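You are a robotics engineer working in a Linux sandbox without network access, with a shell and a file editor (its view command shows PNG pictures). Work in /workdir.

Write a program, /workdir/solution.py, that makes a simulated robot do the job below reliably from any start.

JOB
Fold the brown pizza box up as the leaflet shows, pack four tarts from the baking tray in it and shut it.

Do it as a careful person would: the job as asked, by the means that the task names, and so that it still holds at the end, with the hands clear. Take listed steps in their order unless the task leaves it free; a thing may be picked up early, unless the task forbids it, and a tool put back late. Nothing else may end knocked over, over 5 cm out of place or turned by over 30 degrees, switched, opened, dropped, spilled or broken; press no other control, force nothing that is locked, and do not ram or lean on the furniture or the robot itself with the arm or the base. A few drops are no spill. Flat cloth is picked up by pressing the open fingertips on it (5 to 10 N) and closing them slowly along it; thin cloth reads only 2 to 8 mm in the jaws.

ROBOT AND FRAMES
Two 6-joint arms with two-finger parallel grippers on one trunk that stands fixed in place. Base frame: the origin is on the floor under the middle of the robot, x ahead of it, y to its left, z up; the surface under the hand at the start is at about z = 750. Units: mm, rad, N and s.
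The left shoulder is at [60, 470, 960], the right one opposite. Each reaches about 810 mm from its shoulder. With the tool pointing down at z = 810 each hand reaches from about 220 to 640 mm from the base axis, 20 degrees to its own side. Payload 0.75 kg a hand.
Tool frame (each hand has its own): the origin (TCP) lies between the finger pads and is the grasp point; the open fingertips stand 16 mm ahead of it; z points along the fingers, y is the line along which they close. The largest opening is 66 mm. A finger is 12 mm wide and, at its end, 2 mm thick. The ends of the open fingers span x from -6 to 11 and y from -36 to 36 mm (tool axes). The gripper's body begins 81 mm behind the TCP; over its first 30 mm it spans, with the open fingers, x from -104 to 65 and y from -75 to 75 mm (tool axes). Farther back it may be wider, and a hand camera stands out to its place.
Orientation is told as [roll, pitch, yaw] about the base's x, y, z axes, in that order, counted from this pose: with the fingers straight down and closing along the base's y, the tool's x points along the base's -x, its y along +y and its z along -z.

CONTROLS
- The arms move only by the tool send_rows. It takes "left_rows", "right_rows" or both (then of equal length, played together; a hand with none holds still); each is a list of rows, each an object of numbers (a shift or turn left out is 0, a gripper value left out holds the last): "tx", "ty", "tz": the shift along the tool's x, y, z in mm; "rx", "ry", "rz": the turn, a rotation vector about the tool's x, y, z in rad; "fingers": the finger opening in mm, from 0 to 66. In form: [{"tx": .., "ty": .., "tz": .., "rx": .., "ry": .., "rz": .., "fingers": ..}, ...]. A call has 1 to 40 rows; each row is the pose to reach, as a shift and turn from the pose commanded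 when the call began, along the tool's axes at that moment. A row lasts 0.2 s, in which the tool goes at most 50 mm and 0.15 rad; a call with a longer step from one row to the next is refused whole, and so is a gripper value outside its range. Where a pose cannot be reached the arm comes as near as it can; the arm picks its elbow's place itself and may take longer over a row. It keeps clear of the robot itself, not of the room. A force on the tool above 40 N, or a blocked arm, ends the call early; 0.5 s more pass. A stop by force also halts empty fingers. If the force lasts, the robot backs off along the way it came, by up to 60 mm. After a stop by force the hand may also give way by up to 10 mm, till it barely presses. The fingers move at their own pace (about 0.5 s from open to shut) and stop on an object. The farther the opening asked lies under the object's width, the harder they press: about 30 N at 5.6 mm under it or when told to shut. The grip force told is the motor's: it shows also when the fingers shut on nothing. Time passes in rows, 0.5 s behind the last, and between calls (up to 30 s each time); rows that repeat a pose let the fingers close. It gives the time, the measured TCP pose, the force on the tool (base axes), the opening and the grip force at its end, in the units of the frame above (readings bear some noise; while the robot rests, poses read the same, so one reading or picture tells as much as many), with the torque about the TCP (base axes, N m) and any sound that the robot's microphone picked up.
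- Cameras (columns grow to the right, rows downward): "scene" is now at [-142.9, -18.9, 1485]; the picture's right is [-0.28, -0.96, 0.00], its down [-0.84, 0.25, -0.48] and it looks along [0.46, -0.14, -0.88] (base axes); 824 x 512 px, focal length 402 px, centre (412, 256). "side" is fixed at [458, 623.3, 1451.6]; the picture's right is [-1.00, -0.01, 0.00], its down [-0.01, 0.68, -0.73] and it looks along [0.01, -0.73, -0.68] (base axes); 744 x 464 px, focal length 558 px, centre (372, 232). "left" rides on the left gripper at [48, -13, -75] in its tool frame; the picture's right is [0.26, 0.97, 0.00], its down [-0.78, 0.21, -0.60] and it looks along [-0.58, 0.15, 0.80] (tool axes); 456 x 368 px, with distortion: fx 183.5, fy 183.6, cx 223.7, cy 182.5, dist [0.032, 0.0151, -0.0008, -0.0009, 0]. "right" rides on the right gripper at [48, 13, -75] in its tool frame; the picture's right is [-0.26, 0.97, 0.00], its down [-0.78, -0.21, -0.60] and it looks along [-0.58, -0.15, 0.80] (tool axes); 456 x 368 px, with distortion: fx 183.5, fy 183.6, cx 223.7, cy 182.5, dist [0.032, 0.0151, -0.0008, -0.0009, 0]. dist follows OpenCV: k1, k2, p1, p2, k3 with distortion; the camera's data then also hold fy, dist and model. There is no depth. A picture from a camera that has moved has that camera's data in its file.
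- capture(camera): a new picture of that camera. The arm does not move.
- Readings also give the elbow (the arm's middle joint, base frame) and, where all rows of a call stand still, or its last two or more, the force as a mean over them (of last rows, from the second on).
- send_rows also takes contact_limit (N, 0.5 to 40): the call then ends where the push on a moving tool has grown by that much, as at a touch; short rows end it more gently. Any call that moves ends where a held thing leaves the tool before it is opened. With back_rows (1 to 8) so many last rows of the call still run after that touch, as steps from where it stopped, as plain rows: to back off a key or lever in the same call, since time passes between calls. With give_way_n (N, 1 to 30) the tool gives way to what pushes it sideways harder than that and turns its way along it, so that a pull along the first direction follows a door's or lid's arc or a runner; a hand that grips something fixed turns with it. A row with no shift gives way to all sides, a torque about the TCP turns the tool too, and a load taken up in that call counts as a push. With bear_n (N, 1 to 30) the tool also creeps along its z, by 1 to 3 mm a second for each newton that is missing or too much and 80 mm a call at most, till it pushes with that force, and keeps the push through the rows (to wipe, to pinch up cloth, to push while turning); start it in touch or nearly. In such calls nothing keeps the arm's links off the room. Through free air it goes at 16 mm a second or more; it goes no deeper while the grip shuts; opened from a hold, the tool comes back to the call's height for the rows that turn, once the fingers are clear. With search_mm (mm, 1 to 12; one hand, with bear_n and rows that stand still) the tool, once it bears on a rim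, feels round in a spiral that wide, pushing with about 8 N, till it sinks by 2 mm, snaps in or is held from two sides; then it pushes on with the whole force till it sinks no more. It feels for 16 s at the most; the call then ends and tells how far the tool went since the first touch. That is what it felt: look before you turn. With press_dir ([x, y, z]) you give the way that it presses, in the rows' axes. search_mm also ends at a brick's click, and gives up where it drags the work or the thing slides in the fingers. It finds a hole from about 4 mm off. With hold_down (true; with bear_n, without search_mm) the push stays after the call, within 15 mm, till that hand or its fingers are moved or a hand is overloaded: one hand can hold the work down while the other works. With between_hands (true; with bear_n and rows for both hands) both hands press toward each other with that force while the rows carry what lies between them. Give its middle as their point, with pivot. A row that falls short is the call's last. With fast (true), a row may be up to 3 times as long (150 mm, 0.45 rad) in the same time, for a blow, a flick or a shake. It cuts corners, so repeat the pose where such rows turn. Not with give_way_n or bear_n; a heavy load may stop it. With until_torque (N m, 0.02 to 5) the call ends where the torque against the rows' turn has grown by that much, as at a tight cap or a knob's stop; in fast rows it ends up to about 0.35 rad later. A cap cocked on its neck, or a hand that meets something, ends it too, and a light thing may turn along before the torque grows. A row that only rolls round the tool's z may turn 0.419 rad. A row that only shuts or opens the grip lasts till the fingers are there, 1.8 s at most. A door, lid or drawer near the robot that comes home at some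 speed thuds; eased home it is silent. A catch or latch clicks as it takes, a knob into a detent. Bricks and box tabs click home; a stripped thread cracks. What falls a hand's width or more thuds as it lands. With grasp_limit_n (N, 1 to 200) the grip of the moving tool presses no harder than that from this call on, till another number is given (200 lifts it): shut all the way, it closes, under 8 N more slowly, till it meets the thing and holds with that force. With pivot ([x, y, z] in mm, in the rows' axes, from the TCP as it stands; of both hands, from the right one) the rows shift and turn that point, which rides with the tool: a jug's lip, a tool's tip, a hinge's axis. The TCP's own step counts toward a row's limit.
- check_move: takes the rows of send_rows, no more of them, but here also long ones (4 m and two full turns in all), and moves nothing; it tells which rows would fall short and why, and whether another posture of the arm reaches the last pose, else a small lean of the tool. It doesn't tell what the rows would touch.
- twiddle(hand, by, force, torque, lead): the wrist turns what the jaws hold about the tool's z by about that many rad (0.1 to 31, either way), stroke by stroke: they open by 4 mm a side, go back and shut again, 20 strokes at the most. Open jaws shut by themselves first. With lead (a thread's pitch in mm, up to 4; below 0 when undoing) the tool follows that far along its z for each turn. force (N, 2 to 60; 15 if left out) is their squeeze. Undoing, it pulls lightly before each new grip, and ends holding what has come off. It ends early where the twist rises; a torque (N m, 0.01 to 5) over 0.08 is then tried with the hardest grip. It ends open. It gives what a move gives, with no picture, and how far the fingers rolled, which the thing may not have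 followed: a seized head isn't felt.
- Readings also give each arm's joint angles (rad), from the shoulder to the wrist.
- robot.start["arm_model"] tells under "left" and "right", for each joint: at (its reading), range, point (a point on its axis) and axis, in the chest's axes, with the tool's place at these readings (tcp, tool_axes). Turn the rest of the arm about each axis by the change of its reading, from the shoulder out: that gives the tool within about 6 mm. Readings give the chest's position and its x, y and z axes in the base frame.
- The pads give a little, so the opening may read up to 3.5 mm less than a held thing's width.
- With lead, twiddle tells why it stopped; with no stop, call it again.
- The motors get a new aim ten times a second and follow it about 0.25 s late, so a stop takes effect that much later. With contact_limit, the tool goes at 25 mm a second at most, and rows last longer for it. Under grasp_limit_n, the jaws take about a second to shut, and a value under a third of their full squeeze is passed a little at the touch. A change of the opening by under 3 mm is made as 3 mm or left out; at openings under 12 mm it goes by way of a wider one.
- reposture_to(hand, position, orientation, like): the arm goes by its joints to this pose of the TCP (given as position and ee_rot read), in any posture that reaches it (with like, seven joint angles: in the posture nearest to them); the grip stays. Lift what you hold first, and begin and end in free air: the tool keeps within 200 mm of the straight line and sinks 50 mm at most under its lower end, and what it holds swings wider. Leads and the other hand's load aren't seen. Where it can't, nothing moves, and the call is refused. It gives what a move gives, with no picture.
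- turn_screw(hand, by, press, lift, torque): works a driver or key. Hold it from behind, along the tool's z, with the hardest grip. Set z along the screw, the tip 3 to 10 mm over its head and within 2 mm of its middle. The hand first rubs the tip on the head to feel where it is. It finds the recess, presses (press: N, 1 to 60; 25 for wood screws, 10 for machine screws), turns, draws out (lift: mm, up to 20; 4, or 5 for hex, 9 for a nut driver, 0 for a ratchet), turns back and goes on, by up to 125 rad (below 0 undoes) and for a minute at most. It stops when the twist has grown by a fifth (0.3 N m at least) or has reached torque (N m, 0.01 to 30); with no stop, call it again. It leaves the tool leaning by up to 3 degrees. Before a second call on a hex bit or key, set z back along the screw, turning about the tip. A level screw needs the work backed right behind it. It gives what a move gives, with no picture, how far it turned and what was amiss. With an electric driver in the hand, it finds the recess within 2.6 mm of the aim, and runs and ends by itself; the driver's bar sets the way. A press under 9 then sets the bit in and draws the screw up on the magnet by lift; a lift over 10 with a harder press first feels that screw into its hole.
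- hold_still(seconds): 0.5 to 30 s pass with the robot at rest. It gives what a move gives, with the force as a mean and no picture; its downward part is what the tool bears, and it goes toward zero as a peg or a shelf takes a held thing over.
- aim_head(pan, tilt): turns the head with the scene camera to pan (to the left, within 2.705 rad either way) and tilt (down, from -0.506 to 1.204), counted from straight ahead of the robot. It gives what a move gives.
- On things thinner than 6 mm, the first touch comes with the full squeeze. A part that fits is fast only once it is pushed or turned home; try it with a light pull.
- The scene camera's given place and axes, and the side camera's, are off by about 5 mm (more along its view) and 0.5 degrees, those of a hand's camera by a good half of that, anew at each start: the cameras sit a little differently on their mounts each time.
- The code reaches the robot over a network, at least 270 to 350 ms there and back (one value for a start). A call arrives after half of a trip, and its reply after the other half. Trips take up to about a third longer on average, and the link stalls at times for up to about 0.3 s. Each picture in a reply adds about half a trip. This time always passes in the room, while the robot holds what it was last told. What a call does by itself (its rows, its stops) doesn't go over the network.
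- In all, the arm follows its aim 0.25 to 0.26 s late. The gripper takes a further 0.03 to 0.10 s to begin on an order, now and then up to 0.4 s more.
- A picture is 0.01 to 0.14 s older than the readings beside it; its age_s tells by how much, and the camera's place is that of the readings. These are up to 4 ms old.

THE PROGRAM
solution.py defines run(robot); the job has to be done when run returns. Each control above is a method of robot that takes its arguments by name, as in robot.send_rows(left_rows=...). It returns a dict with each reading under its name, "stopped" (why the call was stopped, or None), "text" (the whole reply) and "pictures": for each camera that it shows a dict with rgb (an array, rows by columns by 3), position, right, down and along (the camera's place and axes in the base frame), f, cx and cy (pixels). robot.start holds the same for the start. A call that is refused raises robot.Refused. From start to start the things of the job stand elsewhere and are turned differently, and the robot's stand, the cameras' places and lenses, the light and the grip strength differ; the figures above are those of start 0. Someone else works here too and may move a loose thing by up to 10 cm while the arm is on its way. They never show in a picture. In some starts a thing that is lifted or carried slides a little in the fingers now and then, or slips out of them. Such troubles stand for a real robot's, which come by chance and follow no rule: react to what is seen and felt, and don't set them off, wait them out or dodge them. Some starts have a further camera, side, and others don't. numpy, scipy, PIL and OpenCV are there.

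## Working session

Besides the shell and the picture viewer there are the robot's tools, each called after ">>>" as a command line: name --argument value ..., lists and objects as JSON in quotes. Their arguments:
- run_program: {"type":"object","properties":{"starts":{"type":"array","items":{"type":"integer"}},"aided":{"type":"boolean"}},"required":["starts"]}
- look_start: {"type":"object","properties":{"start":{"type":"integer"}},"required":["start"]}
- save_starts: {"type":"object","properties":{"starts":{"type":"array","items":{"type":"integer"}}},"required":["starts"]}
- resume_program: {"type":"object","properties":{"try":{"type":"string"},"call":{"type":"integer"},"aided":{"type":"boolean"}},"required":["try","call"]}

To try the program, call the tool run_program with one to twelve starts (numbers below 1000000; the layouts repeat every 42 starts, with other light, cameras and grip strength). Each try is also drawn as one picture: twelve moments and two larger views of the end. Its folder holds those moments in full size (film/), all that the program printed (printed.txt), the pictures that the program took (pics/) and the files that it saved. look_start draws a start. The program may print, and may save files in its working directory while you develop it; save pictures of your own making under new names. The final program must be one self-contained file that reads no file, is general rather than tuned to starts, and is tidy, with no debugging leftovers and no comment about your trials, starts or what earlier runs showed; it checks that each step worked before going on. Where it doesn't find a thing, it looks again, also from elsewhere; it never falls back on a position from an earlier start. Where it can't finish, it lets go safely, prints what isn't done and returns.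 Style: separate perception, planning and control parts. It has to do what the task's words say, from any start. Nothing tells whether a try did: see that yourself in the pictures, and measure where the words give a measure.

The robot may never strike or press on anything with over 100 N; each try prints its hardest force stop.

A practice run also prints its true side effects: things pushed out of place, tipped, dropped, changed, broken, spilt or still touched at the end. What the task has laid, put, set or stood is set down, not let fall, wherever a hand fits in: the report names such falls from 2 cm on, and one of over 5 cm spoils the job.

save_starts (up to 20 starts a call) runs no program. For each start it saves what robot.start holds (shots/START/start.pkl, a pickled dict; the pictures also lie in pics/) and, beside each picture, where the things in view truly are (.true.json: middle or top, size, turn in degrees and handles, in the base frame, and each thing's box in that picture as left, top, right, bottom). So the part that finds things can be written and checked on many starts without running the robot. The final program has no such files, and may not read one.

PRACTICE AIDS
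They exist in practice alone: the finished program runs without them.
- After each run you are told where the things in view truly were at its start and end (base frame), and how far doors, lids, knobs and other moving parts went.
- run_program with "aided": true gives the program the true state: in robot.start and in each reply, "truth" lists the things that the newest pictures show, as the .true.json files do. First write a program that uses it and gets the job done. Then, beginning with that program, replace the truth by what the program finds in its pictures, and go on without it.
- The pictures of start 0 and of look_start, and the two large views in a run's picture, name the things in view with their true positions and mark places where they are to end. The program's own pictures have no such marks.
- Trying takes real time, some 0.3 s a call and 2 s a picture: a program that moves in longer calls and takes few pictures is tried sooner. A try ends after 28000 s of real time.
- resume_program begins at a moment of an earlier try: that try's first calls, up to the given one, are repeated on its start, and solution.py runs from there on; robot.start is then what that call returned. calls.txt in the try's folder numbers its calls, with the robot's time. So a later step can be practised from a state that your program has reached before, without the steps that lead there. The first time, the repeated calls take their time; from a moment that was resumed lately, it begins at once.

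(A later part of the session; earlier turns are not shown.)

>>> run_program --starts '[193,102,114,84,43,50,56,58,62,66,70,73]' --aided true

```text
start 193: the program ran to its end; ended at 1643 s after 661 calls; force stops 0; side effects: none; picture: runs/083_start193/film.png
truly, at the start (base frame, mm): brown pizza box middle [513.0, -271.0, 751.0], turned 178.0 degrees; tart middle [557.0, 89.0, 764.0], turned 121.0 degrees; brown pizza box inside top [513.0, -273.0, 753.0], turned 178.0 degrees; tart middle [517.0, 16.0, 764.0], turned 21.0 degrees; tart middle [443.0, 57.0, 764.0], turned -29.0 degrees; tart middle [484.0, 130.0, 764.0], turned 71.0 degrees; brown pizza box right side middle [402.0, -267.0, 751.0], turned to 0.0 degrees (shut 90.0, open 0.0); brown pizza box right front ear middle [407.0, -150.0, 751.0], turned to -0.0 degrees (shut 90.0, open 0.0); brown pizza box right back ear middle [398.0, -382.0, 751.0], turned to 0.0 degrees (shut 90.0, open 0.0); brown pizza box front wall middle [517.0, -155.0, 751.0], turned to -0.0 degrees (shut 90.0, open 0.0); brown pizza box back wall middle [509.0, -387.0, 751.0], turned to -0.0 degrees (shut 90.0, open 0.0); brown pizza box wall top middle [518.0, -128.0, 751.0], turned to -0.0 degrees (shut 90.0, open 0.0); brown pizza box inner wall middle [519.0, -101.0, 751.0], turned to 0.0 degrees (shut 90.0, open 0.0); brown pizza box right lid wing middle [404.0, -497.0, 751.0], turned to 0.0 degrees (shut 90.0, open 0.0); brown pizza box left side middle [624.0, -275.0, 751.0], turned to 0.0 degrees (shut 90.0, open 0.0); baking tray middle [500.0, 73.0, 754.0], turned -29.0 degrees
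truly, at the end (base frame, mm): brown pizza box middle [394.0, -200.0, 751.0], turned 179.0 degrees; tart middle [364.0, -223.0, 763.0], turned -50.0 degrees; brown pizza box inside top [394.0, -201.0, 753.0], turned 179.0 degrees; tart middle [422.0, -227.0, 763.0], turned 89.0 degrees; tart middle [428.0, -163.0, 763.0], turned 42.0 degrees; tart middle [365.0, -162.0, 763.0], turned 91.0 degrees; red towel middle [466.0, 390.0, 771.0], its own corners [[496.0, 440.0, 751.0], [510.0, 327.0, 751.0], [464.0, 352.0, 787.0], [439.0, 496.0, 751.0]], 27% lying open; brown pizza box right back ear middle [332.0, -287.0, 776.0], turned to 89.4 degrees (shut 90.0, open 0.0); brown pizza box back wall middle [392.0, -292.0, 776.0], turned to 87.5 degrees (shut 90.0, open 0.0); brown pizza box left back ear middle [452.0, -289.0, 776.0], turned to 89.4 degrees (shut 90.0, open 0.0)
truly, parts that move: brown pizza box right side turns from 90 (shut) to 0 (open) degrees: 0 at the start, 0 to 135.1 on the way, 89.6 at the end; brown pizza box right front ear turns from 90 (shut) to 0 (open) degrees: -0 at the start, -1.6 to 150.7 on the way, 89.6 at the end; brown pizza box right back ear turns from 90 (shut) to 0 (open) degrees: 0 at the start, -1.5 to 149.4 on the way, 89.4 at the end; brown pizza box front wall turns from 90 (shut) to 0 (open) degrees: -0 at the start, -0.2 to 90.7 on the way, 89.5 at the end; brown pizza box back wall turns from 90 (shut) to 0 (open) degrees: -0 at the start, -1.2 to 90.5 on the way, 87.5 at the end; brown pizza box wall top turns from 90 (shut) to 0 (open) degrees: -0 at the start, -0.3 to 95.1 on the way, 91.2 at the end; brown pizza box inner wall turns from 90 (shut) to 0 (open) degrees: 0 at the start, -0.1 to 155 on the way, 89.4 at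 the end; brown pizza box right lid wing turns from 90 (shut) to 0 (open) degrees: 0 at the start, 0 to 151 on the way, 87.8 at the end

start 102: the program ran to its end; ended at 1923 s after 792 calls; force stops 0; side effects: none; picture: runs/083_start102/film.png
truly, at the start (base frame, mm): brown pizza box middle [503.0, -144.0, 751.0], turned -171.0 degrees; tart middle [506.0, 162.0, 764.0], turned -18.0 degrees; brown pizza box inside top [503.0, -146.0, 753.0], turned -171.0 degrees; tart middle [488.0, 244.0, 764.0], turned -118.0 degrees; tart middle [570.0, 262.0, 764.0], turned -168.0 degrees; tart middle [588.0, 180.0, 764.0], turned -68.0 degrees; brown pizza box right front ear middle [376.0, -45.0, 751.0], turned to -0.0 degrees (shut 90.0, open 0.0); brown pizza box right side middle [393.0, -161.0, 751.0], turned to 0.0 degrees (shut 90.0, open 0.0); brown pizza box front wall middle [485.0, -30.0, 751.0], turned to -0.0 degrees (shut 90.0, open 0.0); brown pizza box wall top middle [481.0, -3.0, 751.0], turned to -0.0 degrees (shut 90.0, open 0.0); brown pizza box inner wall middle [477.0, 24.0, 751.0], turned to 0.0 degrees (shut 90.0, open 0.0); brown pizza box right back ear middle [411.0, -275.0, 751.0], turned to 0.0 degrees (shut 90.0, open 0.0); brown pizza box back wall middle [520.0, -259.0, 751.0], turned to -0.0 degrees (shut 90.0, open 0.0); brown pizza box left front ear middle [594.0, -11.0, 751.0], turned to -0.0 degrees (shut 90.0, open 0.0); baking tray middle [538.0, 212.0, 754.0], turned -168.0 degrees; brown pizza box left side middle [612.0, -127.0, 751.0], turned to 0.0 degrees (shut 90.0, open 0.0)
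truly, at the end (base frame, mm): brown pizza box middle [401.0, -190.0, 751.0], turned 180.0 degrees; tart middle [367.0, -217.0, 763.0], turned -49.0 degrees; brown pizza box inside top [401.0, -192.0, 753.0], turned 180.0 degrees; tart middle [428.0, -215.0, 763.0], turned -66.0 degrees; tart middle [435.0, -155.0, 763.0], turned -106.0 degrees; tart middle [372.0, -152.0, 763.0], turned 147.0 degrees; red towel middle [466.0, 490.0, 771.0], its own corners [[496.0, 540.0, 751.0], [510.0, 427.0, 751.0], [464.0, 452.0, 787.0], [439.0, 596.0, 751.0]], 27% lying open; baking tray middle [538.0, 212.0, 754.0], turned -168.0 degrees; brown pizza box right back ear middle [341.0, -278.0, 775.0], turned to 89.4 degrees (shut 90.0, open 0.0); brown pizza box back wall middle [400.0, -283.0, 776.0], turned to 87.4 degrees (shut 90.0, open 0.0); brown pizza box left back ear middle [460.0, -279.0, 776.0], turned to 89.4 degrees (shut 90.0, open 0.0)
truly, parts that move: brown pizza box right front ear turns from 90 (shut) to 0 (open) degrees: -0 at the start, -14.9 to 149.3 on the way, 89.6 at the end; brown pizza box right side turns from 90 (shut) to 0 (open) degrees: 0 at the start, 0 to 141.7 on the way, 89.9 at the end; brown pizza box front wall turns from 90 (shut) to 0 (open) degrees: -0 at the start, -0.2 to 90.6 on the way, 89.4 at the end; brown pizza box wall top turns from 90 (shut) to 0 (open) degrees: -0 at the start, -0.1 to 95.1 on the way, 91 at the end; brown pizza box inner wall turns from 90 (shut) to 0 (open) degrees: 0 at the start, 0 to 147.6 on the way, 89.2 at the end; brown pizza box right back ear turns from 90 (shut) to 0 (open) degrees: 0 at the start, -14.9 to 149.4 on the way, 89.4 at the end; brown pizza box back wall turns from 90 (shut) to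 0 (open) degrees: -0 at the start, -3.2 to 90.5 on the way, 87.4 at the end; brown pizza box left front ear turns from 90 (shut) to 0 (open) degrees: -0 at the start, -0.9 to 148.3 on the way, 89.6 at the end

start 114: the program ran to its end; ended at 1700 s after 729 calls; force stops 3, the hardest at 40 N; side effects: none; picture: runs/083_start114/film.png
truly, at the start (base frame, mm): brown pizza box middle [475.0, -316.0, 751.0], turned -175.0 degrees; tart middle [397.0, 14.0, 764.0], turned 122.0 degrees; brown pizza box inside top [475.0, -318.0, 753.0], turned -175.0 degrees; tart middle [475.0, 46.0, 764.0], turned 172.0 degrees; tart middle [507.0, -32.0, 764.0], turned 72.0 degrees; tart middle [429.0, -64.0, 764.0], turned 22.0 degrees; baking tray middle [452.0, -9.0, 754.0], turned 22.0 degrees; brown pizza box right front ear middle [355.0, -208.0, 751.0], turned to -0.0 degrees (shut 90.0, open 0.0); brown pizza box right side middle [365.0, -325.0, 751.0], turned to 0.0 degrees (shut 90.0, open 0.0); brown pizza box front wall middle [465.0, -201.0, 751.0], turned to -0.0 degrees (shut 90.0, open 0.0); brown pizza box wall top middle [463.0, -173.0, 751.0], turned to -0.0 degrees (shut 90.0, open 0.0); brown pizza box inner wall middle [461.0, -146.0, 751.0], turned to 0.0 degrees (shut 90.0, open 0.0); brown pizza box right back ear middle [375.0, -440.0, 751.0], turned to 0.0 degrees (shut 90.0, open 0.0); red towel middle [466.0, 340.0, 771.0], its own corners [[496.0, 390.0, 751.0], [510.0, 277.0, 751.0], [464.0, 302.0, 787.0], [439.0, 446.0, 751.0]], 27% lying open; brown pizza box left front ear middle [575.0, -190.0, 751.0], turned to -0.0 degrees (shut 90.0, open 0.0); brown pizza box back wall middle [485.0, -431.0, 751.0],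 turned to -0.0 degrees (shut 90.0, open 0.0)
truly, at the end (base frame, mm): brown pizza box middle [384.0, -213.0, 751.0], turned 175.0 degrees; tart middle [349.0, -238.0, 763.0], turned 12.0 degrees; tart middle [413.0, -245.0, 763.0], turned -165.0 degrees; tart middle [418.0, -182.0, 763.0], turned 49.0 degrees; tart middle [355.0, -176.0, 763.0], turned 143.0 degrees; red towel middle [466.0, 340.0, 771.0], its own corners [[496.0, 390.0, 751.0], [510.0, 277.0, 751.0], [464.0, 302.0, 787.0], [439.0, 446.0, 751.0]], 27% lying open; brown pizza box right back ear middle [317.0, -295.0, 775.0], turned to 89.5 degrees (shut 90.0, open 0.0); brown pizza box back wall middle [376.0, -305.0, 776.0], turned to 87.5 degrees (shut 90.0, open 0.0); brown pizza box left back ear middle [435.0, -306.0, 776.0], turned to 89.4 degrees (shut 90.0, open 0.0); brown pizza box lid middle [384.0, -220.0, 796.0], turned to 94.7 degrees (shut 90.0, open 0.0)
truly, parts that move: brown pizza box right front ear turns from 90 (shut) to 0 (open) degrees: -0 at the start, -25.9 to 145.3 on the way, 89.6 at the end; brown pizza box right side turns from 90 (shut) to 0 (open) degrees: 0 at the start, 0 to 145.5 on the way, 90.6 at the end; brown pizza box front wall turns from 90 (shut) to 0 (open) degrees: -0 at the start, -1.1 to 90.6 on the way, 89.5 at the end; brown pizza box wall top turns from 90 (shut) to 0 (open) degrees: -0 at the start, -0.1 to 95.1 on the way, 91.7 at the end; brown pizza box inner wall turns from 90 (shut) to 0 (open) degrees: 0 at the start, 0 to 146.1 on the way, 88.8 at the end; brown pizza box right back ear turns from 90 (shut) to 0 (open) degrees: 0 at the start, -25.9 to 148.2 on the way, 89.5 at the end; brown pizza box left front ear turns from 90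 (shut) to 0 (open) degrees: -0 at the start, -8.5 to 150.1 on the way, 89.6 at the end; brown pizza box back wall turns from 90 (shut) to 0 (open) degrees: -0 at the start, -0.4 to 90.6 on the way, 87.5 at the end

start 84: the program ran to its end; ended at 1818 s after 743 calls; force stops 1, the hardest at 41 N; side effects: none; picture: runs/083_start84/film.png
truly, at the start (base frame, mm): brown pizza box middle [438.0, -149.0, 751.0], turned 156.0 degrees; tart middle [501.0, 224.0, 764.0], turned 87.0 degrees; brown pizza box inside top [438.0, -150.0, 753.0], turned 156.0 degrees; tart middle [564.0, 124.0, 764.0], turned 37.0 degrees; tart middle [583.0, 206.0, 764.0], turned 137.0 degrees; tart middle [482.0, 143.0, 764.0], turned -13.0 degrees; brown pizza box right side middle [337.0, -104.0, 751.0], turned to 0.0 degrees (shut 90.0, open 0.0); brown pizza box right front ear middle [385.0, 3.0, 751.0], turned to -0.0 degrees (shut 90.0, open 0.0); brown pizza box front wall middle [486.0, -43.0, 751.0], turned to -0.0 degrees (shut 90.0, open 0.0); brown pizza box right back ear middle [291.0, -209.0, 751.0], turned to 0.0 degrees (shut 90.0, open 0.0); brown pizza box wall top middle [497.0, -18.0, 751.0], turned to -0.0 degrees (shut 90.0, open 0.0); baking tray middle [532.0, 174.0, 754.0], turned -13.0 degrees; brown pizza box inner wall middle [508.0, 7.0, 751.0], turned to 0.0 degrees (shut 90.0, open 0.0); brown pizza box back wall middle [391.0, -255.0, 751.0], turned to -0.0 degrees (shut 90.0, open 0.0); brown pizza box left side middle [540.0, -194.0, 751.0], turned to 0.0 degrees (shut 90.0, open 0.0); red towel middle [416.0, 440.0, 771.0], its own corners [[446.0, 491.0, 751.0], [460.0, 377.0, 751.0], [414.0, 402.0, 787.0], [389.0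, 546.0, 751.0]], 27% lying open
truly, at the end (base frame, mm): brown pizza box middle [357.0, -201.0, 751.0], turned 177.0 degrees; tart middle [325.0, -226.0, 763.0], turned -43.0 degrees; brown pizza box inside top [357.0, -202.0, 753.0], turned 177.0 degrees; tart middle [383.0, -225.0, 763.0], turned 93.0 degrees; tart middle [389.0, -168.0, 763.0], turned 47.0 degrees; tart middle [330.0, -161.0, 763.0], turned 95.0 degrees; red towel middle [416.0, 440.0, 771.0], its own corners [[446.0, 491.0, 751.0], [460.0, 377.0, 751.0], [414.0, 402.0, 787.0], [389.0, 546.0, 751.0]], 27% lying open; brown pizza box right back ear middle [293.0, -286.0, 776.0], turned to 89.4 degrees (shut 90.0, open 0.0); brown pizza box back wall middle [353.0, -293.0, 776.0], turned to 87.5 degrees (shut 90.0, open 0.0); brown pizza box left back ear middle [413.0, -292.0, 776.0], turned to 89.4 degrees (shut 90.0, open 0.0); baking tray middle [532.0, 174.0, 754.0], turned -13.0 degrees
truly, parts that move: brown pizza box right side turns from 90 (shut) to 0 (open) degrees: 0 at the start, 0 to 141.3 on the way, 89.6 at the end; brown pizza box right front ear turns from 90 (shut) to 0 (open) degrees: -0 at the start, -14.2 to 149.3 on the way, 89.6 at the end; brown pizza box front wall turns from 90 (shut) to 0 (open) degrees: -0 at the start, -0.2 to 90.5 on the way, 89.4 at the end; brown pizza box right back ear turns from 90 (shut) to 0 (open) degrees: 0 at the start, -14.1 to 149.7 on the way, 89.4 at the end; brown pizza box wall top turns from 90 (shut) to 0 (open) degrees: -0 at the start, -0 to 95 on the way, 92.3 at the end; brown pizza box inner wall turns from 90 (shut) to 0 (open) degrees: 0 at the start, -0.5 to 146.5 on the way, 87.1 at the end; brown pizza box back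 wall turns from 90 (shut) to 0 (open) degrees: -0 at the start, -4 to 90.5 on the way, 87.5 at the end; brown pizza box left side turns from 90 (shut) to 0 (open) degrees: 0 at the start, 0 to 136.2 on the way, 89.6 at the end

start 43: the program ran to its end; ended at 1655 s after 661 calls; force stops 0; side effects: none; picture: runs/083_start43/film.png
truly, at the start (base frame, mm): brown pizza box middle [333.0, -138.0, 751.0], turned 173.0 degrees; tart middle [493.0, 263.0, 764.0], turned 144.0 degrees; brown pizza box inside top [333.0, -140.0, 753.0], turned 173.0 degrees; tart middle [401.0, 188.0, 764.0], turned -6.0 degrees; tart middle [409.0, 271.0, 764.0], turned 94.0 degrees; tart middle [484.0, 179.0, 764.0], turned 44.0 degrees; brown pizza box front wall middle [348.0, -23.0, 751.0], turned to -0.0 degrees (shut 90.0, open 0.0); brown pizza box wall top middle [351.0, 4.0, 751.0], turned to -0.0 degrees (shut 90.0, open 0.0); brown pizza box left side middle [443.0, -152.0, 751.0], turned to 0.0 degrees (shut 90.0, open 0.0); brown pizza box right side middle [223.0, -124.0, 751.0], turned to 0.0 degrees (shut 90.0, open 0.0); brown pizza box inner wall middle [354.0, 31.0, 751.0], turned to 0.0 degrees (shut 90.0, open 0.0); brown pizza box left front ear middle [457.0, -35.0, 751.0], turned to -0.0 degrees (shut 90.0, open 0.0); brown pizza box right front ear middle [238.0, -8.0, 751.0], turned to -0.0 degrees (shut 90.0, open 0.0); brown pizza box back wall middle [318.0, -253.0, 751.0], turned to -0.0 degrees (shut 90.0, open 0.0); baking tray middle [447.0, 225.0, 754.0], turned -6.0 degrees; brown pizza box left back ear middle [428.0, -266.0, 751.0], turned to 0.0 degrees (shut 90.0, open 0.0)
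truly, at the end (base frame, mm): brown pizza box middle [356.0, -195.0, 751.0], turned 178.0 degrees; tart middle [325.0, -221.0, 763.0], turned -35.0 degrees; brown pizza box inside top [356.0, -197.0, 753.0], turned 178.0 degrees; tart middle [380.0, -221.0, 763.0], turned 100.0 degrees; tart middle [388.0, -159.0, 763.0], turned 55.0 degrees; tart middle [329.0, -154.0, 763.0], turned 101.0 degrees; red towel middle [316.0, 540.0, 771.0], its own corners [[346.0, 591.0, 751.0], [360.0, 477.0, 751.0], [314.0, 502.0, 787.0], [289.0, 646.0, 751.0]], 27% lying open; baking tray middle [447.0, 225.0, 754.0], turned -6.0 degrees; brown pizza box back wall middle [353.0, -288.0, 776.0], turned to 87.4 degrees (shut 90.0, open 0.0); brown pizza box left back ear middle [413.0, -285.0, 776.0], turned to 89.4 degrees (shut 90.0, open 0.0)
truly, parts that move: brown pizza box front wall turns from 90 (shut) to 0 (open) degrees: -0 at the start, -0.2 to 90.6 on the way, 89.4 at the end; brown pizza box wall top turns from 90 (shut) to 0 (open) degrees: -0 at the start, -0.1 to 95.1 on the way, 91.9 at the end; brown pizza box left side turns from 90 (shut) to 0 (open) degrees: 0 at the start, 0 to 139 on the way, 89.5 at the end; brown pizza box right side turns from 90 (shut) to 0 (open) degrees: 0 at the start, 0 to 142.8 on the way, 89.5 at the end; brown pizza box inner wall turns from 90 (shut) to 0 (open) degrees: 0 at the start, -0.3 to 152.7 on the way, 88.1 at the end; brown pizza box left front ear turns from 90 (shut) to 0 (open) degrees: -0 at the start, -6.5 to 148 on the way, 89.6 at the end; brown pizza box right front ear turns from 90 (shut) to 0 (open) degrees: -0 at the start, -18.7 to 149.4 on the way, 89.6 at the end; brown pizza box back wall turns from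 90 (shut) to 0 (open) degrees: -0 at the start, -3.3 to 90.5 on the way, 87.4 at the end

start 50: the program ran to its end; ended at 1901 s after 751 calls; force stops 0; side effects: none; picture: runs/083_start50/film.png
truly, at the start (base frame, mm): brown pizza box middle [371.0, -208.0, 751.0], turned 170.0 degrees; tart middle [466.0, 173.0, 764.0], turned -102.0 degrees; brown pizza box inside top [371.0, -210.0, 753.0], turned 170.0 degrees; tart middle [419.0, 282.0, 764.0], turned -152.0 degrees; tart middle [497.0, 251.0, 764.0], turned 158.0 degrees; tart middle [388.0, 204.0, 764.0], turned -52.0 degrees; brown pizza box front wall middle [392.0, -94.0, 751.0], turned to -0.0 degrees (shut 90.0, open 0.0); brown pizza box right front ear middle [283.0, -73.0, 751.0], turned to -0.0 degrees (shut 90.0, open 0.0); brown pizza box wall top middle [397.0, -67.0, 751.0], turned to -0.0 degrees (shut 90.0, open 0.0); brown pizza box inner wall middle [401.0, -41.0, 751.0], turned to 0.0 degrees (shut 90.0, open 0.0); brown pizza box right side middle [262.0, -188.0, 751.0], turned to 0.0 degrees (shut 90.0, open 0.0); brown pizza box left front ear middle [501.0, -112.0, 751.0], turned to -0.0 degrees (shut 90.0, open 0.0); baking tray middle [442.0, 228.0, 754.0], turned 158.0 degrees; brown pizza box left side middle [480.0, -228.0, 751.0], turned to 0.0 degrees (shut 90.0, open 0.0); brown pizza box back wall middle [350.0, -322.0, 751.0], turned to -0.0 degrees (shut 90.0, open 0.0); brown pizza box right back ear middle [242.0, -302.0, 751.0], turned to 0.0 degrees (shut 90.0, open 0.0)
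truly, at the end (base frame, mm): brown pizza box middle [365.0, -190.0, 751.0], turned 179.0 degrees; tart middle [336.0, -214.0, 763.0], turned -79.0 degrees; brown pizza box inside top [365.0, -192.0, 753.0], turned 179.0 degrees; tart middle [390.0, -215.0, 763.0], turned -42.0 degrees; tart middle [400.0, -154.0, 763.0], turned 168.0 degrees; tart middle [336.0, -153.0, 763.0], turned 118.0 degrees; red towel middle [366.0, 490.0, 771.0], its own corners [[396.0, 541.0, 751.0], [410.0, 427.0, 751.0], [364.0, 452.0, 787.0], [339.0, 596.0, 751.0]], 27% lying open; baking tray middle [442.0, 228.0, 754.0], turned 158.0 degrees; brown pizza box right back ear middle [303.0, -278.0, 776.0], turned to 89.4 degrees (shut 90.0, open 0.0); brown pizza box back wall middle [363.0, -283.0, 776.0], turned to 87.4 degrees (shut 90.0, open 0.0); brown pizza box left back ear middle [423.0, -280.0, 776.0], turned to 89.4 degrees (shut 90.0, open 0.0); square bowl middle [747.0, 458.0, 922.0], turned -85.0 degrees
truly, parts that move: brown pizza box front wall turns from 90 (shut) to 0 (open) degrees: -0 at the start, -0.2 to 90.6 on the way, 89.4 at the end; brown pizza box right front ear turns from 90 (shut) to 0 (open) degrees: -0 at the start, -11.5 to 150.6 on the way, 89.6 at the end; brown pizza box wall top turns from 90 (shut) to 0 (open) degrees: -0 at the start, -0.1 to 95.1 on the way, 91.9 at the end; brown pizza box inner wall turns from 90 (shut) to 0 (open) degrees: 0 at the start, -0.7 to 155.5 on the way, 87.6 at the end; brown pizza box right side turns from 90 (shut) to 0 (open) degrees: 0 at the start, 0 to 140.1 on the way, 89.7 at the end; brown pizza box left front ear turns from 90 (shut) to 0 (open) degrees: -0 at the start, -4.7 to 146.3 on the way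, 89.6 at the end; brown pizza box left side turns from 90 (shut) to 0 (open) degrees: 0 at the start, 0 to 138 on the way, 89.5 at the end; brown pizza box back wall turns from 90 (shut) to 0 (open) degrees: -0 at the start, -2.9 to 90.5 on the way, 87.4 at the end

start 56: the program ran to its end; ended at 896 s after 375 calls; force stops 0; side effects: none; picture: runs/083_start56/film.png
truly, at the start (base frame, mm): brown pizza box middle [409.0, -345.0, 751.0], turned -152.0 degrees; tart middle [371.0, -13.0, 764.0], turned 38.0 degrees; brown pizza box inside top [410.0, -347.0, 753.0], turned -152.0 degrees; tart middle [438.0, 39.0, 764.0], turned 88.0 degrees; tart middle [320.0, 54.0, 764.0], turned 138.0 degrees; tart middle [386.0, 105.0, 764.0], turned -172.0 degrees; baking tray middle [379.0, 46.0, 754.0], turned 38.0 degrees; brown pizza box left side middle [507.0, -294.0, 751.0], turned to 0.0 degrees (shut 90.0, open 0.0); brown pizza box back wall middle [463.0, -448.0, 751.0], turned to -0.0 degrees (shut 90.0, open 0.0); brown pizza box left back ear middle [560.0, -396.0, 751.0], turned to 0.0 degrees (shut 90.0, open 0.0); brown pizza box front wall middle [355.0, -243.0, 751.0], turned to -0.0 degrees (shut 90.0, open 0.0); brown pizza box right side middle [311.0, -397.0, 751.0], turned to 0.0 degrees (shut 90.0, open 0.0); brown pizza box left front ear middle [452.0, -190.0, 751.0], turned to -0.0 degrees (shut 90.0, open 0.0); brown pizza box right back ear middle [365.0, -499.0, 751.0], turned to 0.0 degrees (shut 90.0, open 0.0); brown pizza box wall top middle [343.0, -219.0, 751.0], turned to -0.0 degrees (shut 90.0, open 0.0); brown pizza box lid middle [514.0, -546.0, 751.0], turned to 0.0 degrees (shut 90.0, open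 0.0)
truly, at the end (base frame, mm): brown pizza box middle [431.0, -276.0, 751.0], turned -179.0 degrees; tart middle [371.0, -13.0, 764.0], turned 38.0 degrees; brown pizza box inside top [431.0, -278.0, 753.0], turned -179.0 degrees; tart middle [438.0, 39.0, 764.0], turned 88.0 degrees; tart middle [320.0, 54.0, 764.0], turned 138.0 degrees; tart middle [386.0, 105.0, 764.0], turned -172.0 degrees; brown pizza box inner wall middle [429.0, -130.0, 776.0], turned to 89.2 degrees (shut 90.0, open 0.0); brown pizza box wall top middle [429.0, -133.0, 752.0], turned to 1.4 degrees (shut 90.0, open 0.0); brown pizza box front wall middle [429.0, -160.0, 752.0], turned to 0.4 degrees (shut 90.0, open 0.0); brown pizza box right front ear middle [370.0, -187.0, 778.0], turned to 86.4 degrees (shut 90.0, open 0.0); brown pizza box left front ear middle [493.0, -186.0, 781.0], turned to 87.7 degrees (shut 90.0, open 0.0); brown pizza box right side middle [342.0, -278.0, 776.0], turned to 84.6 degrees (shut 90.0, open 0.0); brown pizza box left side middle [523.0, -275.0, 775.0], turned to 77.5 degrees (shut 90.0, open 0.0); baking tray middle [379.0, 46.0, 754.0], turned 38.0 degrees; red towel middle [366.0, 340.0, 771.0], its own corners [[396.0, 391.0, 751.0], [410.0, 277.0, 751.0], [364.0, 302.0, 787.0], [339.0, 446.0, 751.0]], 27% lying open; brown pizza box right back ear middle [371.0, -368.0, 778.0], turned to 85.6 degrees (shut 90.0, open 0.0)
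truly, parts that move: brown pizza box left side turns from 90 (shut) to 0 (open) degrees: 0 at the start, 0 to 138.2 on the way, 77.5 at the end; brown pizza box back wall turns from 90 (shut) to 0 (open) degrees: -0 at the start, -0.1 to 0.2 on the way, 0 at the end; brown pizza box left back ear turns from 90 (shut) to 0 (open) degrees: 0 at the start, -5.5 to 146.8 on the way, 84.4 at the end; brown pizza box front wall turns from 90 (shut) to 0 (open) degrees: -0 at the start, -0.3 to 0.7 on the way, 0.4 at the end; brown pizza box right side turns from 90 (shut) to 0 (open) degrees: 0 at the start, 0 to 142 on the way, 84.6 at the end; brown pizza box left front ear turns from 90 (shut) to 0 (open) degrees: -0 at the start, -5.3 to 149.7 on the way, 87.7 at the end; brown pizza box right back ear turns from 90 (shut) to 0 (open) degrees: 0 at the start, -16.5 to 148.3 on the way, 85.6 at the end; brown pizza box wall top turns from 90 (shut) to 0 (open) degrees: -0 at the start, -0.3 to 10.2 on the way, 1.4 at the end
FAILED creasing the front wall

start 58: the program ran to its end; ended at 1670 s after 683 calls; force stops 1, the hardest at 42 N; side effects: none; picture: runs/083_start58/film.png
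truly, at the start (base frame, mm): brown pizza box middle [392.0, -313.0, 751.0], turned -171.0 degrees; tart middle [376.0, 13.0, 764.0], turned -173.0 degrees; brown pizza box inside top [392.0, -315.0, 753.0], turned -171.0 degrees; tart middle [464.0, 93.0, 764.0], turned 137.0 degrees; tart middle [380.0, 97.0, 764.0], turned -123.0 degrees; tart middle [460.0, 9.0, 764.0], turned 87.0 degrees; brown pizza box front wall middle [374.0, -199.0, 751.0], turned to -0.0 degrees (shut 90.0, open 0.0); brown pizza box wall top middle [370.0, -172.0, 751.0], turned to -0.0 degrees (shut 90.0, open 0.0); brown pizza box right front ear middle [264.0, -214.0, 751.0], turned to -0.0 degrees (shut 90.0, open 0.0); brown pizza box right side middle [282.0, -330.0, 751.0], turned to 0.0 degrees (shut 90.0, open 0.0); brown pizza box inner wall middle [366.0, -145.0, 751.0], turned to 0.0 degrees (shut 90.0, open 0.0); brown pizza box left front ear middle [483.0, -180.0, 751.0], turned to -0.0 degrees (shut 90.0, open 0.0); brown pizza box left side middle [501.0, -296.0, 751.0], turned to 0.0 degrees (shut 90.0, open 0.0); baking tray middle [420.0, 53.0, 754.0], turned 87.0 degrees; brown pizza box back wall middle [409.0, -428.0, 751.0], turned to -0.0 degrees (shut 90.0, open 0.0); brown pizza box right back ear middle [300.0, -444.0, 751.0], turned to 0.0 degrees (shut 90.0, open 0.0)
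truly, at the end (base frame, mm): brown pizza box middle [341.0, -206.0, 751.0], turned 177.0 degrees; tart middle [311.0, -224.0, 763.0], turned 172.0 degrees; brown pizza box inside top [341.0, -208.0, 753.0], turned 177.0 degrees; tart middle [373.0, -239.0, 763.0], turned 154.0 degrees; tart middle [371.0, -172.0, 763.0], turned -146.0 degrees; tart middle [311.0, -165.0, 763.0], turned 108.0 degrees; red towel middle [316.0, 390.0, 771.0], its own corners [[346.0, 441.0, 751.0], [360.0, 327.0, 751.0], [314.0, 352.0, 787.0], [289.0, 496.0, 751.0]], 27% lying open; brown pizza box right back ear middle [276.0, -291.0, 776.0], turned to 89.4 degrees (shut 90.0, open 0.0); brown pizza box back wall middle [336.0, -299.0, 776.0], turned to 87.5 degrees (shut 90.0, open 0.0); brown pizza box left back ear middle [396.0, -298.0, 776.0], turned to 89.4 degrees (shut 90.0, open 0.0)
truly, parts that move: brown pizza box front wall turns from 90 (shut) to 0 (open) degrees: -0 at the start, -1.1 to 90.6 on the way, 89.4 at the end; brown pizza box wall top turns from 90 (shut) to 0 (open) degrees: -0 at the start, -0.1 to 95.1 on the way, 91.8 at the end; brown pizza box right front ear turns from 90 (shut) to 0 (open) degrees: -0 at the start, -23.8 to 149.7 on the way, 89.6 at the end; brown pizza box right side turns from 90 (shut) to 0 (open) degrees: 0 at the start, 0 to 144.9 on the way, 89.8 at the end; brown pizza box inner wall turns from 90 (shut) to 0 (open) degrees: 0 at the start, -0.1 to 153.3 on the way, 88 at the end; brown pizza box left front ear turns from 90 (shut) to 0 (open) degrees: -0 at the start, -5.4 to 149.8 on the way, 89.6 at the end; brown pizza box left side turns from 90 (shut) to 0 (open) degrees: 0 at the start, 0 to 138.1 on the way, 89.6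 at the end; brown pizza box back wall turns from 90 (shut) to 0 (open) degrees: -0 at the start, -0.5 to 90.5 on the way, 87.5 at the end

start 62: the program ran to its end; ended at 1695 s after 699 calls; force stops 0; side effects: none; picture: runs/083_start62/film.png
truly, at the start (base frame, mm): brown pizza box middle [403.0, -201.0, 751.0], turned 153.0 degrees; tart middle [370.0, 91.0, 764.0], turned 28.0 degrees; brown pizza box inside top [402.0, -203.0, 753.0], turned 153.0 degrees; tart middle [331.0, 165.0, 764.0], turned 128.0 degrees; tart middle [445.0, 130.0, 764.0], turned 78.0 degrees; tart middle [406.0, 204.0, 764.0], turned 178.0 degrees; baking tray middle [388.0, 147.0, 754.0], turned 28.0 degrees; brown pizza box right side middle [304.0, -151.0, 751.0], turned to 0.0 degrees (shut 90.0, open 0.0); brown pizza box right front ear middle [358.0, -46.0, 751.0], turned to -0.0 degrees (shut 90.0, open 0.0); brown pizza box front wall middle [456.0, -98.0, 751.0], turned to -0.0 degrees (shut 90.0, open 0.0); brown pizza box wall top middle [468.0, -74.0, 751.0], turned to -0.0 degrees (shut 90.0, open 0.0); brown pizza box inner wall middle [480.0, -50.0, 751.0], turned to 0.0 degrees (shut 90.0, open 0.0); brown pizza box right back ear middle [252.0, -253.0, 751.0], turned to 0.0 degrees (shut 90.0, open 0.0); brown pizza box back wall middle [350.0, -304.0, 751.0], turned to -0.0 degrees (shut 90.0, open 0.0); brown pizza box left side middle [501.0, -252.0, 751.0], turned to 0.0 degrees (shut 90.0, open 0.0); brown pizza box left front ear middle [555.0, -147.0, 751.0], turned to -0.0 degrees (shut 90.0, open 0.0)
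truly, at the end (base frame, mm): brown pizza box middle [356.0, -202.0, 751.0], turned 177.0 degrees; tart middle [328.0, -226.0, 763.0], turned 9.0 degrees; brown pizza box inside top [356.0, -203.0, 753.0], turned 177.0 degrees; tart middle [386.0, -228.0, 763.0], turned -163.0 degrees; tart middle [391.0, -164.0, 763.0], turned 50.0 degrees; tart middle [329.0, -161.0, 763.0], turned 145.0 degrees; red towel middle [366.0, 440.0, 771.0], its own corners [[396.0, 491.0, 751.0], [410.0, 377.0, 751.0], [364.0, 402.0, 787.0], [339.0, 546.0, 751.0]], 27% lying open; baking tray middle [388.0, 147.0, 754.0], turned 28.0 degrees; brown pizza box back wall middle [352.0, -294.0, 776.0], turned to 87.5 degrees (shut 90.0, open 0.0); brown pizza box left back ear middle [412.0, -293.0, 776.0], turned to 89.4 degrees (shut 90.0, open 0.0)
truly, parts that move: brown pizza box right side turns from 90 (shut) to 0 (open) degrees: 0 at the start, 0 to 145.3 on the way, 89.5 at the end; brown pizza box right front ear turns from 90 (shut) to 0 (open) degrees: -0 at the start, -25.4 to 150.1 on the way, 89.6 at the end; brown pizza box front wall turns from 90 (shut) to 0 (open) degrees: -0 at the start, -0.3 to 90.6 on the way, 89.5 at the end; brown pizza box wall top turns from 90 (shut) to 0 (open) degrees: -0 at the start, -0 to 95.1 on the way, 92.3 at the end; brown pizza box inner wall turns from 90 (shut) to 0 (open) degrees: 0 at the start, -0.6 to 155.1 on the way, 88.2 at the end; brown pizza box right back ear turns from 90 (shut) to 0 (open) degrees: 0 at the start, -25.3 to 147.2 on the way, 89.4 at the end; brown pizza box back wall turns from 90 (shut) to 0 (open) degrees: -0 at the start, -2.1 to 90.5 on the way, 87.5 at the end; brown pizza box left side turns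 from 90 (shut) to 0 (open) degrees: 0 at the start, 0 to 138.5 on the way, 89.5 at the end

start 66: the program ran to its end; ended at 1713 s after 724 calls; force stops 0; side effects: none; picture: runs/083_start66/film.png
truly, at the start (base frame, mm): brown pizza box middle [474.0, -240.0, 751.0], turned -155.0 degrees; tart middle [576.0, 134.0, 764.0], turned 104.0 degrees; brown pizza box inside top [475.0, -242.0, 753.0], turned -155.0 degrees; tart middle [458.0, 136.0, 764.0], turned -46.0 degrees; tart middle [518.0, 194.0, 764.0], turned 54.0 degrees; tart middle [516.0, 76.0, 764.0], turned 4.0 degrees; brown pizza box right front ear middle [324.0, -182.0, 751.0], turned to -0.0 degrees (shut 90.0, open 0.0); brown pizza box wall top middle [413.0, -111.0, 751.0], turned to -0.0 degrees (shut 90.0, open 0.0); brown pizza box inner wall middle [401.0, -87.0, 751.0], turned to 0.0 degrees (shut 90.0, open 0.0); brown pizza box front wall middle [425.0, -136.0, 751.0], turned to -0.0 degrees (shut 90.0, open 0.0); brown pizza box right side middle [375.0, -288.0, 751.0], turned to 0.0 degrees (shut 90.0, open 0.0); baking tray middle [517.0, 135.0, 754.0], turned -46.0 degrees; brown pizza box left front ear middle [524.0, -87.0, 751.0], turned to -0.0 degrees (shut 90.0, open 0.0); brown pizza box left side middle [574.0, -193.0, 751.0], turned to 0.0 degrees (shut 90.0, open 0.0); brown pizza box right back ear middle [424.0, -392.0, 751.0], turned to 0.0 degrees (shut 90.0, open 0.0); brown pizza box back wall middle [524.0, -345.0, 751.0], turned to -0.0 degrees (shut 90.0, open 0.0)
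truly, at the end (base frame, mm): brown pizza box middle [378.0, -208.0, 751.0], turned 178.0 degrees; tart middle [349.0, -230.0, 763.0], turned -23.0 degrees; brown pizza box inside top [378.0, -209.0, 753.0], turned 178.0 degrees; tart middle [405.0, -235.0, 763.0], turned 15.0 degrees; tart middle [412.0, -171.0, 763.0], turned 68.0 degrees; tart middle [349.0, -169.0, 763.0], turned 15.0 degrees; red towel middle [416.0, 440.0, 771.0], its own corners [[446.0, 491.0, 751.0], [460.0, 377.0, 751.0], [414.0, 402.0, 787.0], [389.0, 546.0, 751.0]], 27% lying open; brown pizza box right back ear middle [316.0, -294.0, 776.0], turned to 89.4 degrees (shut 90.0, open 0.0); brown pizza box back wall middle [375.0, -300.0, 776.0], turned to 87.4 degrees (shut 90.0, open 0.0); brown pizza box left back ear middle [435.0, -298.0, 776.0], turned to 89.4 degrees (shut 90.0, open 0.0); baking tray middle [517.0, 135.0, 754.0], turned -46.0 degrees
truly, parts that move: brown pizza box right front ear turns from 90 (shut) to 0 (open) degrees: -0 at the start, -11.7 to 148.2 on the way, 89.6 at the end; brown pizza box wall top turns from 90 (shut) to 0 (open) degrees: -0 at the start, -0.3 to 95.1 on the way, 92 at the end; brown pizza box inner wall turns from 90 (shut) to 0 (open) degrees: 0 at the start, -0.2 to 154.1 on the way, 88.4 at the end; brown pizza box front wall turns from 90 (shut) to 0 (open) degrees: -0 at the start, -0.2 to 90.6 on the way, 89.5 at the end; brown pizza box right side turns from 90 (shut) to 0 (open) degrees: 0 at the start, 0 to 140.1 on the way, 89.9 at the end; brown pizza box left front ear turns from 90 (shut) to 0 (open) degrees: -0 at the start, -5.7 to 150.6 on the way, 89.6 at the end; brown pizza box left side turns from 90 (shut) to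 0 (open) degrees: 0 at the start, 0 to 138.4 on the way, 89.5 at the end; brown pizza box right back ear turns from 90 (shut) to 0 (open) degrees: 0 at the start, -11.6 to 148.8 on the way, 89.4 at the end

start 70: the program ran to its end; ended at 1674 s after 704 calls; force stops 0; side effects: none; picture: runs/083_start70/film.png
truly, at the start (base frame, mm): brown pizza box middle [346.0, -267.0, 751.0], turned -169.0 degrees; tart middle [450.0, 19.0, 764.0], turned 168.0 degrees; brown pizza box inside top [347.0, -268.0, 753.0], turned -169.0 degrees; tart middle [482.0, 97.0, 764.0], turned -142.0 degrees; tart middle [560.0, 65.0, 764.0], turned 118.0 degrees; tart middle [528.0, -13.0, 764.0], turned 68.0 degrees; brown pizza box front wall middle [324.0, -153.0, 751.0], turned to -0.0 degrees (shut 90.0, open 0.0); brown pizza box left side middle [455.0, -246.0, 751.0], turned to 0.0 degrees (shut 90.0, open 0.0); brown pizza box wall top middle [319.0, -126.0, 751.0], turned to -0.0 degrees (shut 90.0, open 0.0); brown pizza box right side middle [238.0, -288.0, 751.0], turned to 0.0 degrees (shut 90.0, open 0.0); brown pizza box left front ear middle [432.0, -130.0, 751.0], turned to -0.0 degrees (shut 90.0, open 0.0); brown pizza box inner wall middle [314.0, -100.0, 751.0], turned to 0.0 degrees (shut 90.0, open 0.0); brown pizza box right front ear middle [215.0, -173.0, 751.0], turned to -0.0 degrees (shut 90.0, open 0.0); brown pizza box back wall middle [369.0, -380.0, 751.0], turned to -0.0 degrees (shut 90.0, open 0.0); baking tray middle [505.0, 42.0, 754.0], turned 68.0 degrees; brown pizza box left back ear middle [477.0, -359.0, 751.0], turned to 0.0 degrees (shut 90.0, open 0.0)
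truly, at the end (base frame, mm): brown pizza box middle [358.0, -215.0, 751.0], turned 179.0 degrees; tart middle [328.0, -238.0, 763.0], turned 143.0 degrees; brown pizza box inside top [358.0, -217.0, 753.0], turned 179.0 degrees; tart middle [382.0, -242.0, 763.0], turned 130.0 degrees; tart middle [393.0, -177.0, 763.0], turned -175.0 degrees; tart middle [329.0, -176.0, 763.0], turned 83.0 degrees; red towel middle [366.0, 390.0, 771.0], its own corners [[396.0, 441.0, 751.0], [410.0, 327.0, 751.0], [364.0, 352.0, 787.0], [339.0, 496.0, 751.0]], 27% lying open; brown pizza box right back ear middle [296.0, -303.0, 776.0], turned to 89.4 degrees (shut 90.0, open 0.0); brown pizza box back wall middle [356.0, -308.0, 776.0], turned to 87.2 degrees (shut 90.0, open 0.0); brown pizza box left back ear middle [416.0, -305.0, 776.0], turned to 89.4 degrees (shut 90.0, open 0.0); brown pizza box lid middle [358.0, -222.0, 801.0], turned to 91.5 degrees (shut 90.0, open 0.0)
truly, parts that move: brown pizza box front wall turns from 90 (shut) to 0 (open) degrees: -0 at the start, -0.3 to 90.6 on the way, 89.4 at the end; brown pizza box left side turns from 90 (shut) to 0 (open) degrees: 0 at the start, 0 to 138.6 on the way, 89.5 at the end; brown pizza box wall top turns from 90 (shut) to 0 (open) degrees: -0 at the start, -0.3 to 95.1 on the way, 92.1 at the end; brown pizza box right side turns from 90 (shut) to 0 (open) degrees: 0 at the start, 0 to 142.6 on the way, 89.8 at the end; brown pizza box left front ear turns from 90 (shut) to 0 (open) degrees: -0 at the start, -8.5 to 150.2 on the way, 89.6 at the end; brown pizza box inner wall turns from 90 (shut) to 0 (open) degrees: 0 at the start, 0 to 155.3 on the way, 87.4 at the end; brown pizza box right front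 ear turns from 90 (shut) to 0 (open) degrees: -0 at the start, -18.2 to 149.6 on the way, 89.6 at the end; brown pizza box back wall turns from 90 (shut) to 0 (open) degrees: -0 at the start, -3.2 to 90.5 on the way, 87.2 at the end

start 73: the program ran to its end; ended at 1665 s after 693 calls; force stops 2, the hardest at 40 N; side effects: none; picture: runs/083_start73/film.png
truly, at the start (base frame, mm): brown pizza box middle [406.0, -250.0, 751.0], turned 160.0 degrees; tart middle [334.0, 27.0, 764.0], turned -77.0 degrees; brown pizza box inside top [405.0, -251.0, 753.0], turned 160.0 degrees; tart middle [247.0, 107.0, 764.0], turned -127.0 degrees; tart middle [250.0, 23.0, 764.0], turned -27.0 degrees; tart middle [331.0, 111.0, 764.0], turned -177.0 degrees; baking tray middle [290.0, 67.0, 754.0], turned -177.0 degrees; brown pizza box right side middle [301.0, -212.0, 751.0], turned to 0.0 degrees (shut 90.0, open 0.0); brown pizza box right front ear middle [341.0, -102.0, 751.0], turned to -0.0 degrees (shut 90.0, open 0.0); brown pizza box front wall middle [445.0, -141.0, 751.0], turned to -0.0 degrees (shut 90.0, open 0.0); brown pizza box wall top middle [454.0, -115.0, 751.0], turned to -0.0 degrees (shut 90.0, open 0.0); brown pizza box inner wall middle [463.0, -90.0, 751.0], turned to 0.0 degrees (shut 90.0, open 0.0); brown pizza box right back ear middle [263.0, -321.0, 751.0], turned to 0.0 degrees (shut 90.0, open 0.0); brown pizza box back wall middle [366.0, -359.0, 751.0], turned to -0.0 degrees (shut 90.0, open 0.0); brown pizza box left side middle [510.0, -287.0, 751.0], turned to 0.0 degrees (shut 90.0, open 0.0); brown pizza box left front ear middle [549.0, -177.0, 751.0], turned to -0.0 degrees (shut 90.0, open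 0.0)
truly, at the end (base frame, mm): brown pizza box middle [351.0, -206.0, 751.0], turned 177.0 degrees; tart middle [321.0, -229.0, 763.0], turned -54.0 degrees; brown pizza box inside top [350.0, -207.0, 753.0], turned 177.0 degrees; tart middle [378.0, -234.0, 763.0], turned -6.0 degrees; tart middle [385.0, -171.0, 763.0], turned -156.0 degrees; tart middle [320.0, -166.0, 763.0], turned 144.0 degrees; red towel middle [316.0, 390.0, 771.0], its own corners [[346.0, 441.0, 751.0], [360.0, 327.0, 751.0], [314.0, 352.0, 787.0], [289.0, 496.0, 751.0]], 27% lying open; brown pizza box back wall middle [345.0, -298.0, 776.0], turned to 87.5 degrees (shut 90.0, open 0.0); brown pizza box right back ear middle [286.0, -291.0, 776.0], turned to 89.4 degrees (shut 90.0, open 0.0); brown pizza box left back ear middle [405.0, -297.0, 776.0], turned to 89.4 degrees (shut 90.0, open 0.0); baking tray middle [290.0, 67.0, 754.0], turned -177.0 degrees; square bowl middle [730.0, 334.0, 922.0], turned -85.0 degrees
truly, parts that move: brown pizza box right side turns from 90 (shut) to 0 (open) degrees: 0 at the start, 0 to 144.1 on the way, 89.9 at the end; brown pizza box right front ear turns from 90 (shut) to 0 (open) degrees: -0 at the start, -22.1 to 149.8 on the way, 89.6 at the end; brown pizza box front wall turns from 90 (shut) to 0 (open) degrees: -0 at the start, -0.9 to 90.7 on the way, 89.4 at the end; brown pizza box wall top turns from 90 (shut) to 0 (open) degrees: -0 at the start, -0.1 to 95.1 on the way, 91.3 at the end; brown pizza box inner wall turns from 90 (shut) to 0 (open) degrees: 0 at the start, 0 to 154.3 on the way, 88.8 at the end; brown pizza box right back ear turns from 90 (shut) to 0 (open) degrees: 0 at the start, -22.1 to 149.7 on the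 way, 89.4 at the end; brown pizza box back wall turns from 90 (shut) to 0 (open) degrees: -0 at the start, -2.7 to 91.3 on the way, 87.5 at the end; brown pizza box left side turns from 90 (shut) to 0 (open) degrees: 0 at the start, 0 to 137 on the way, 89.6 at the end
```

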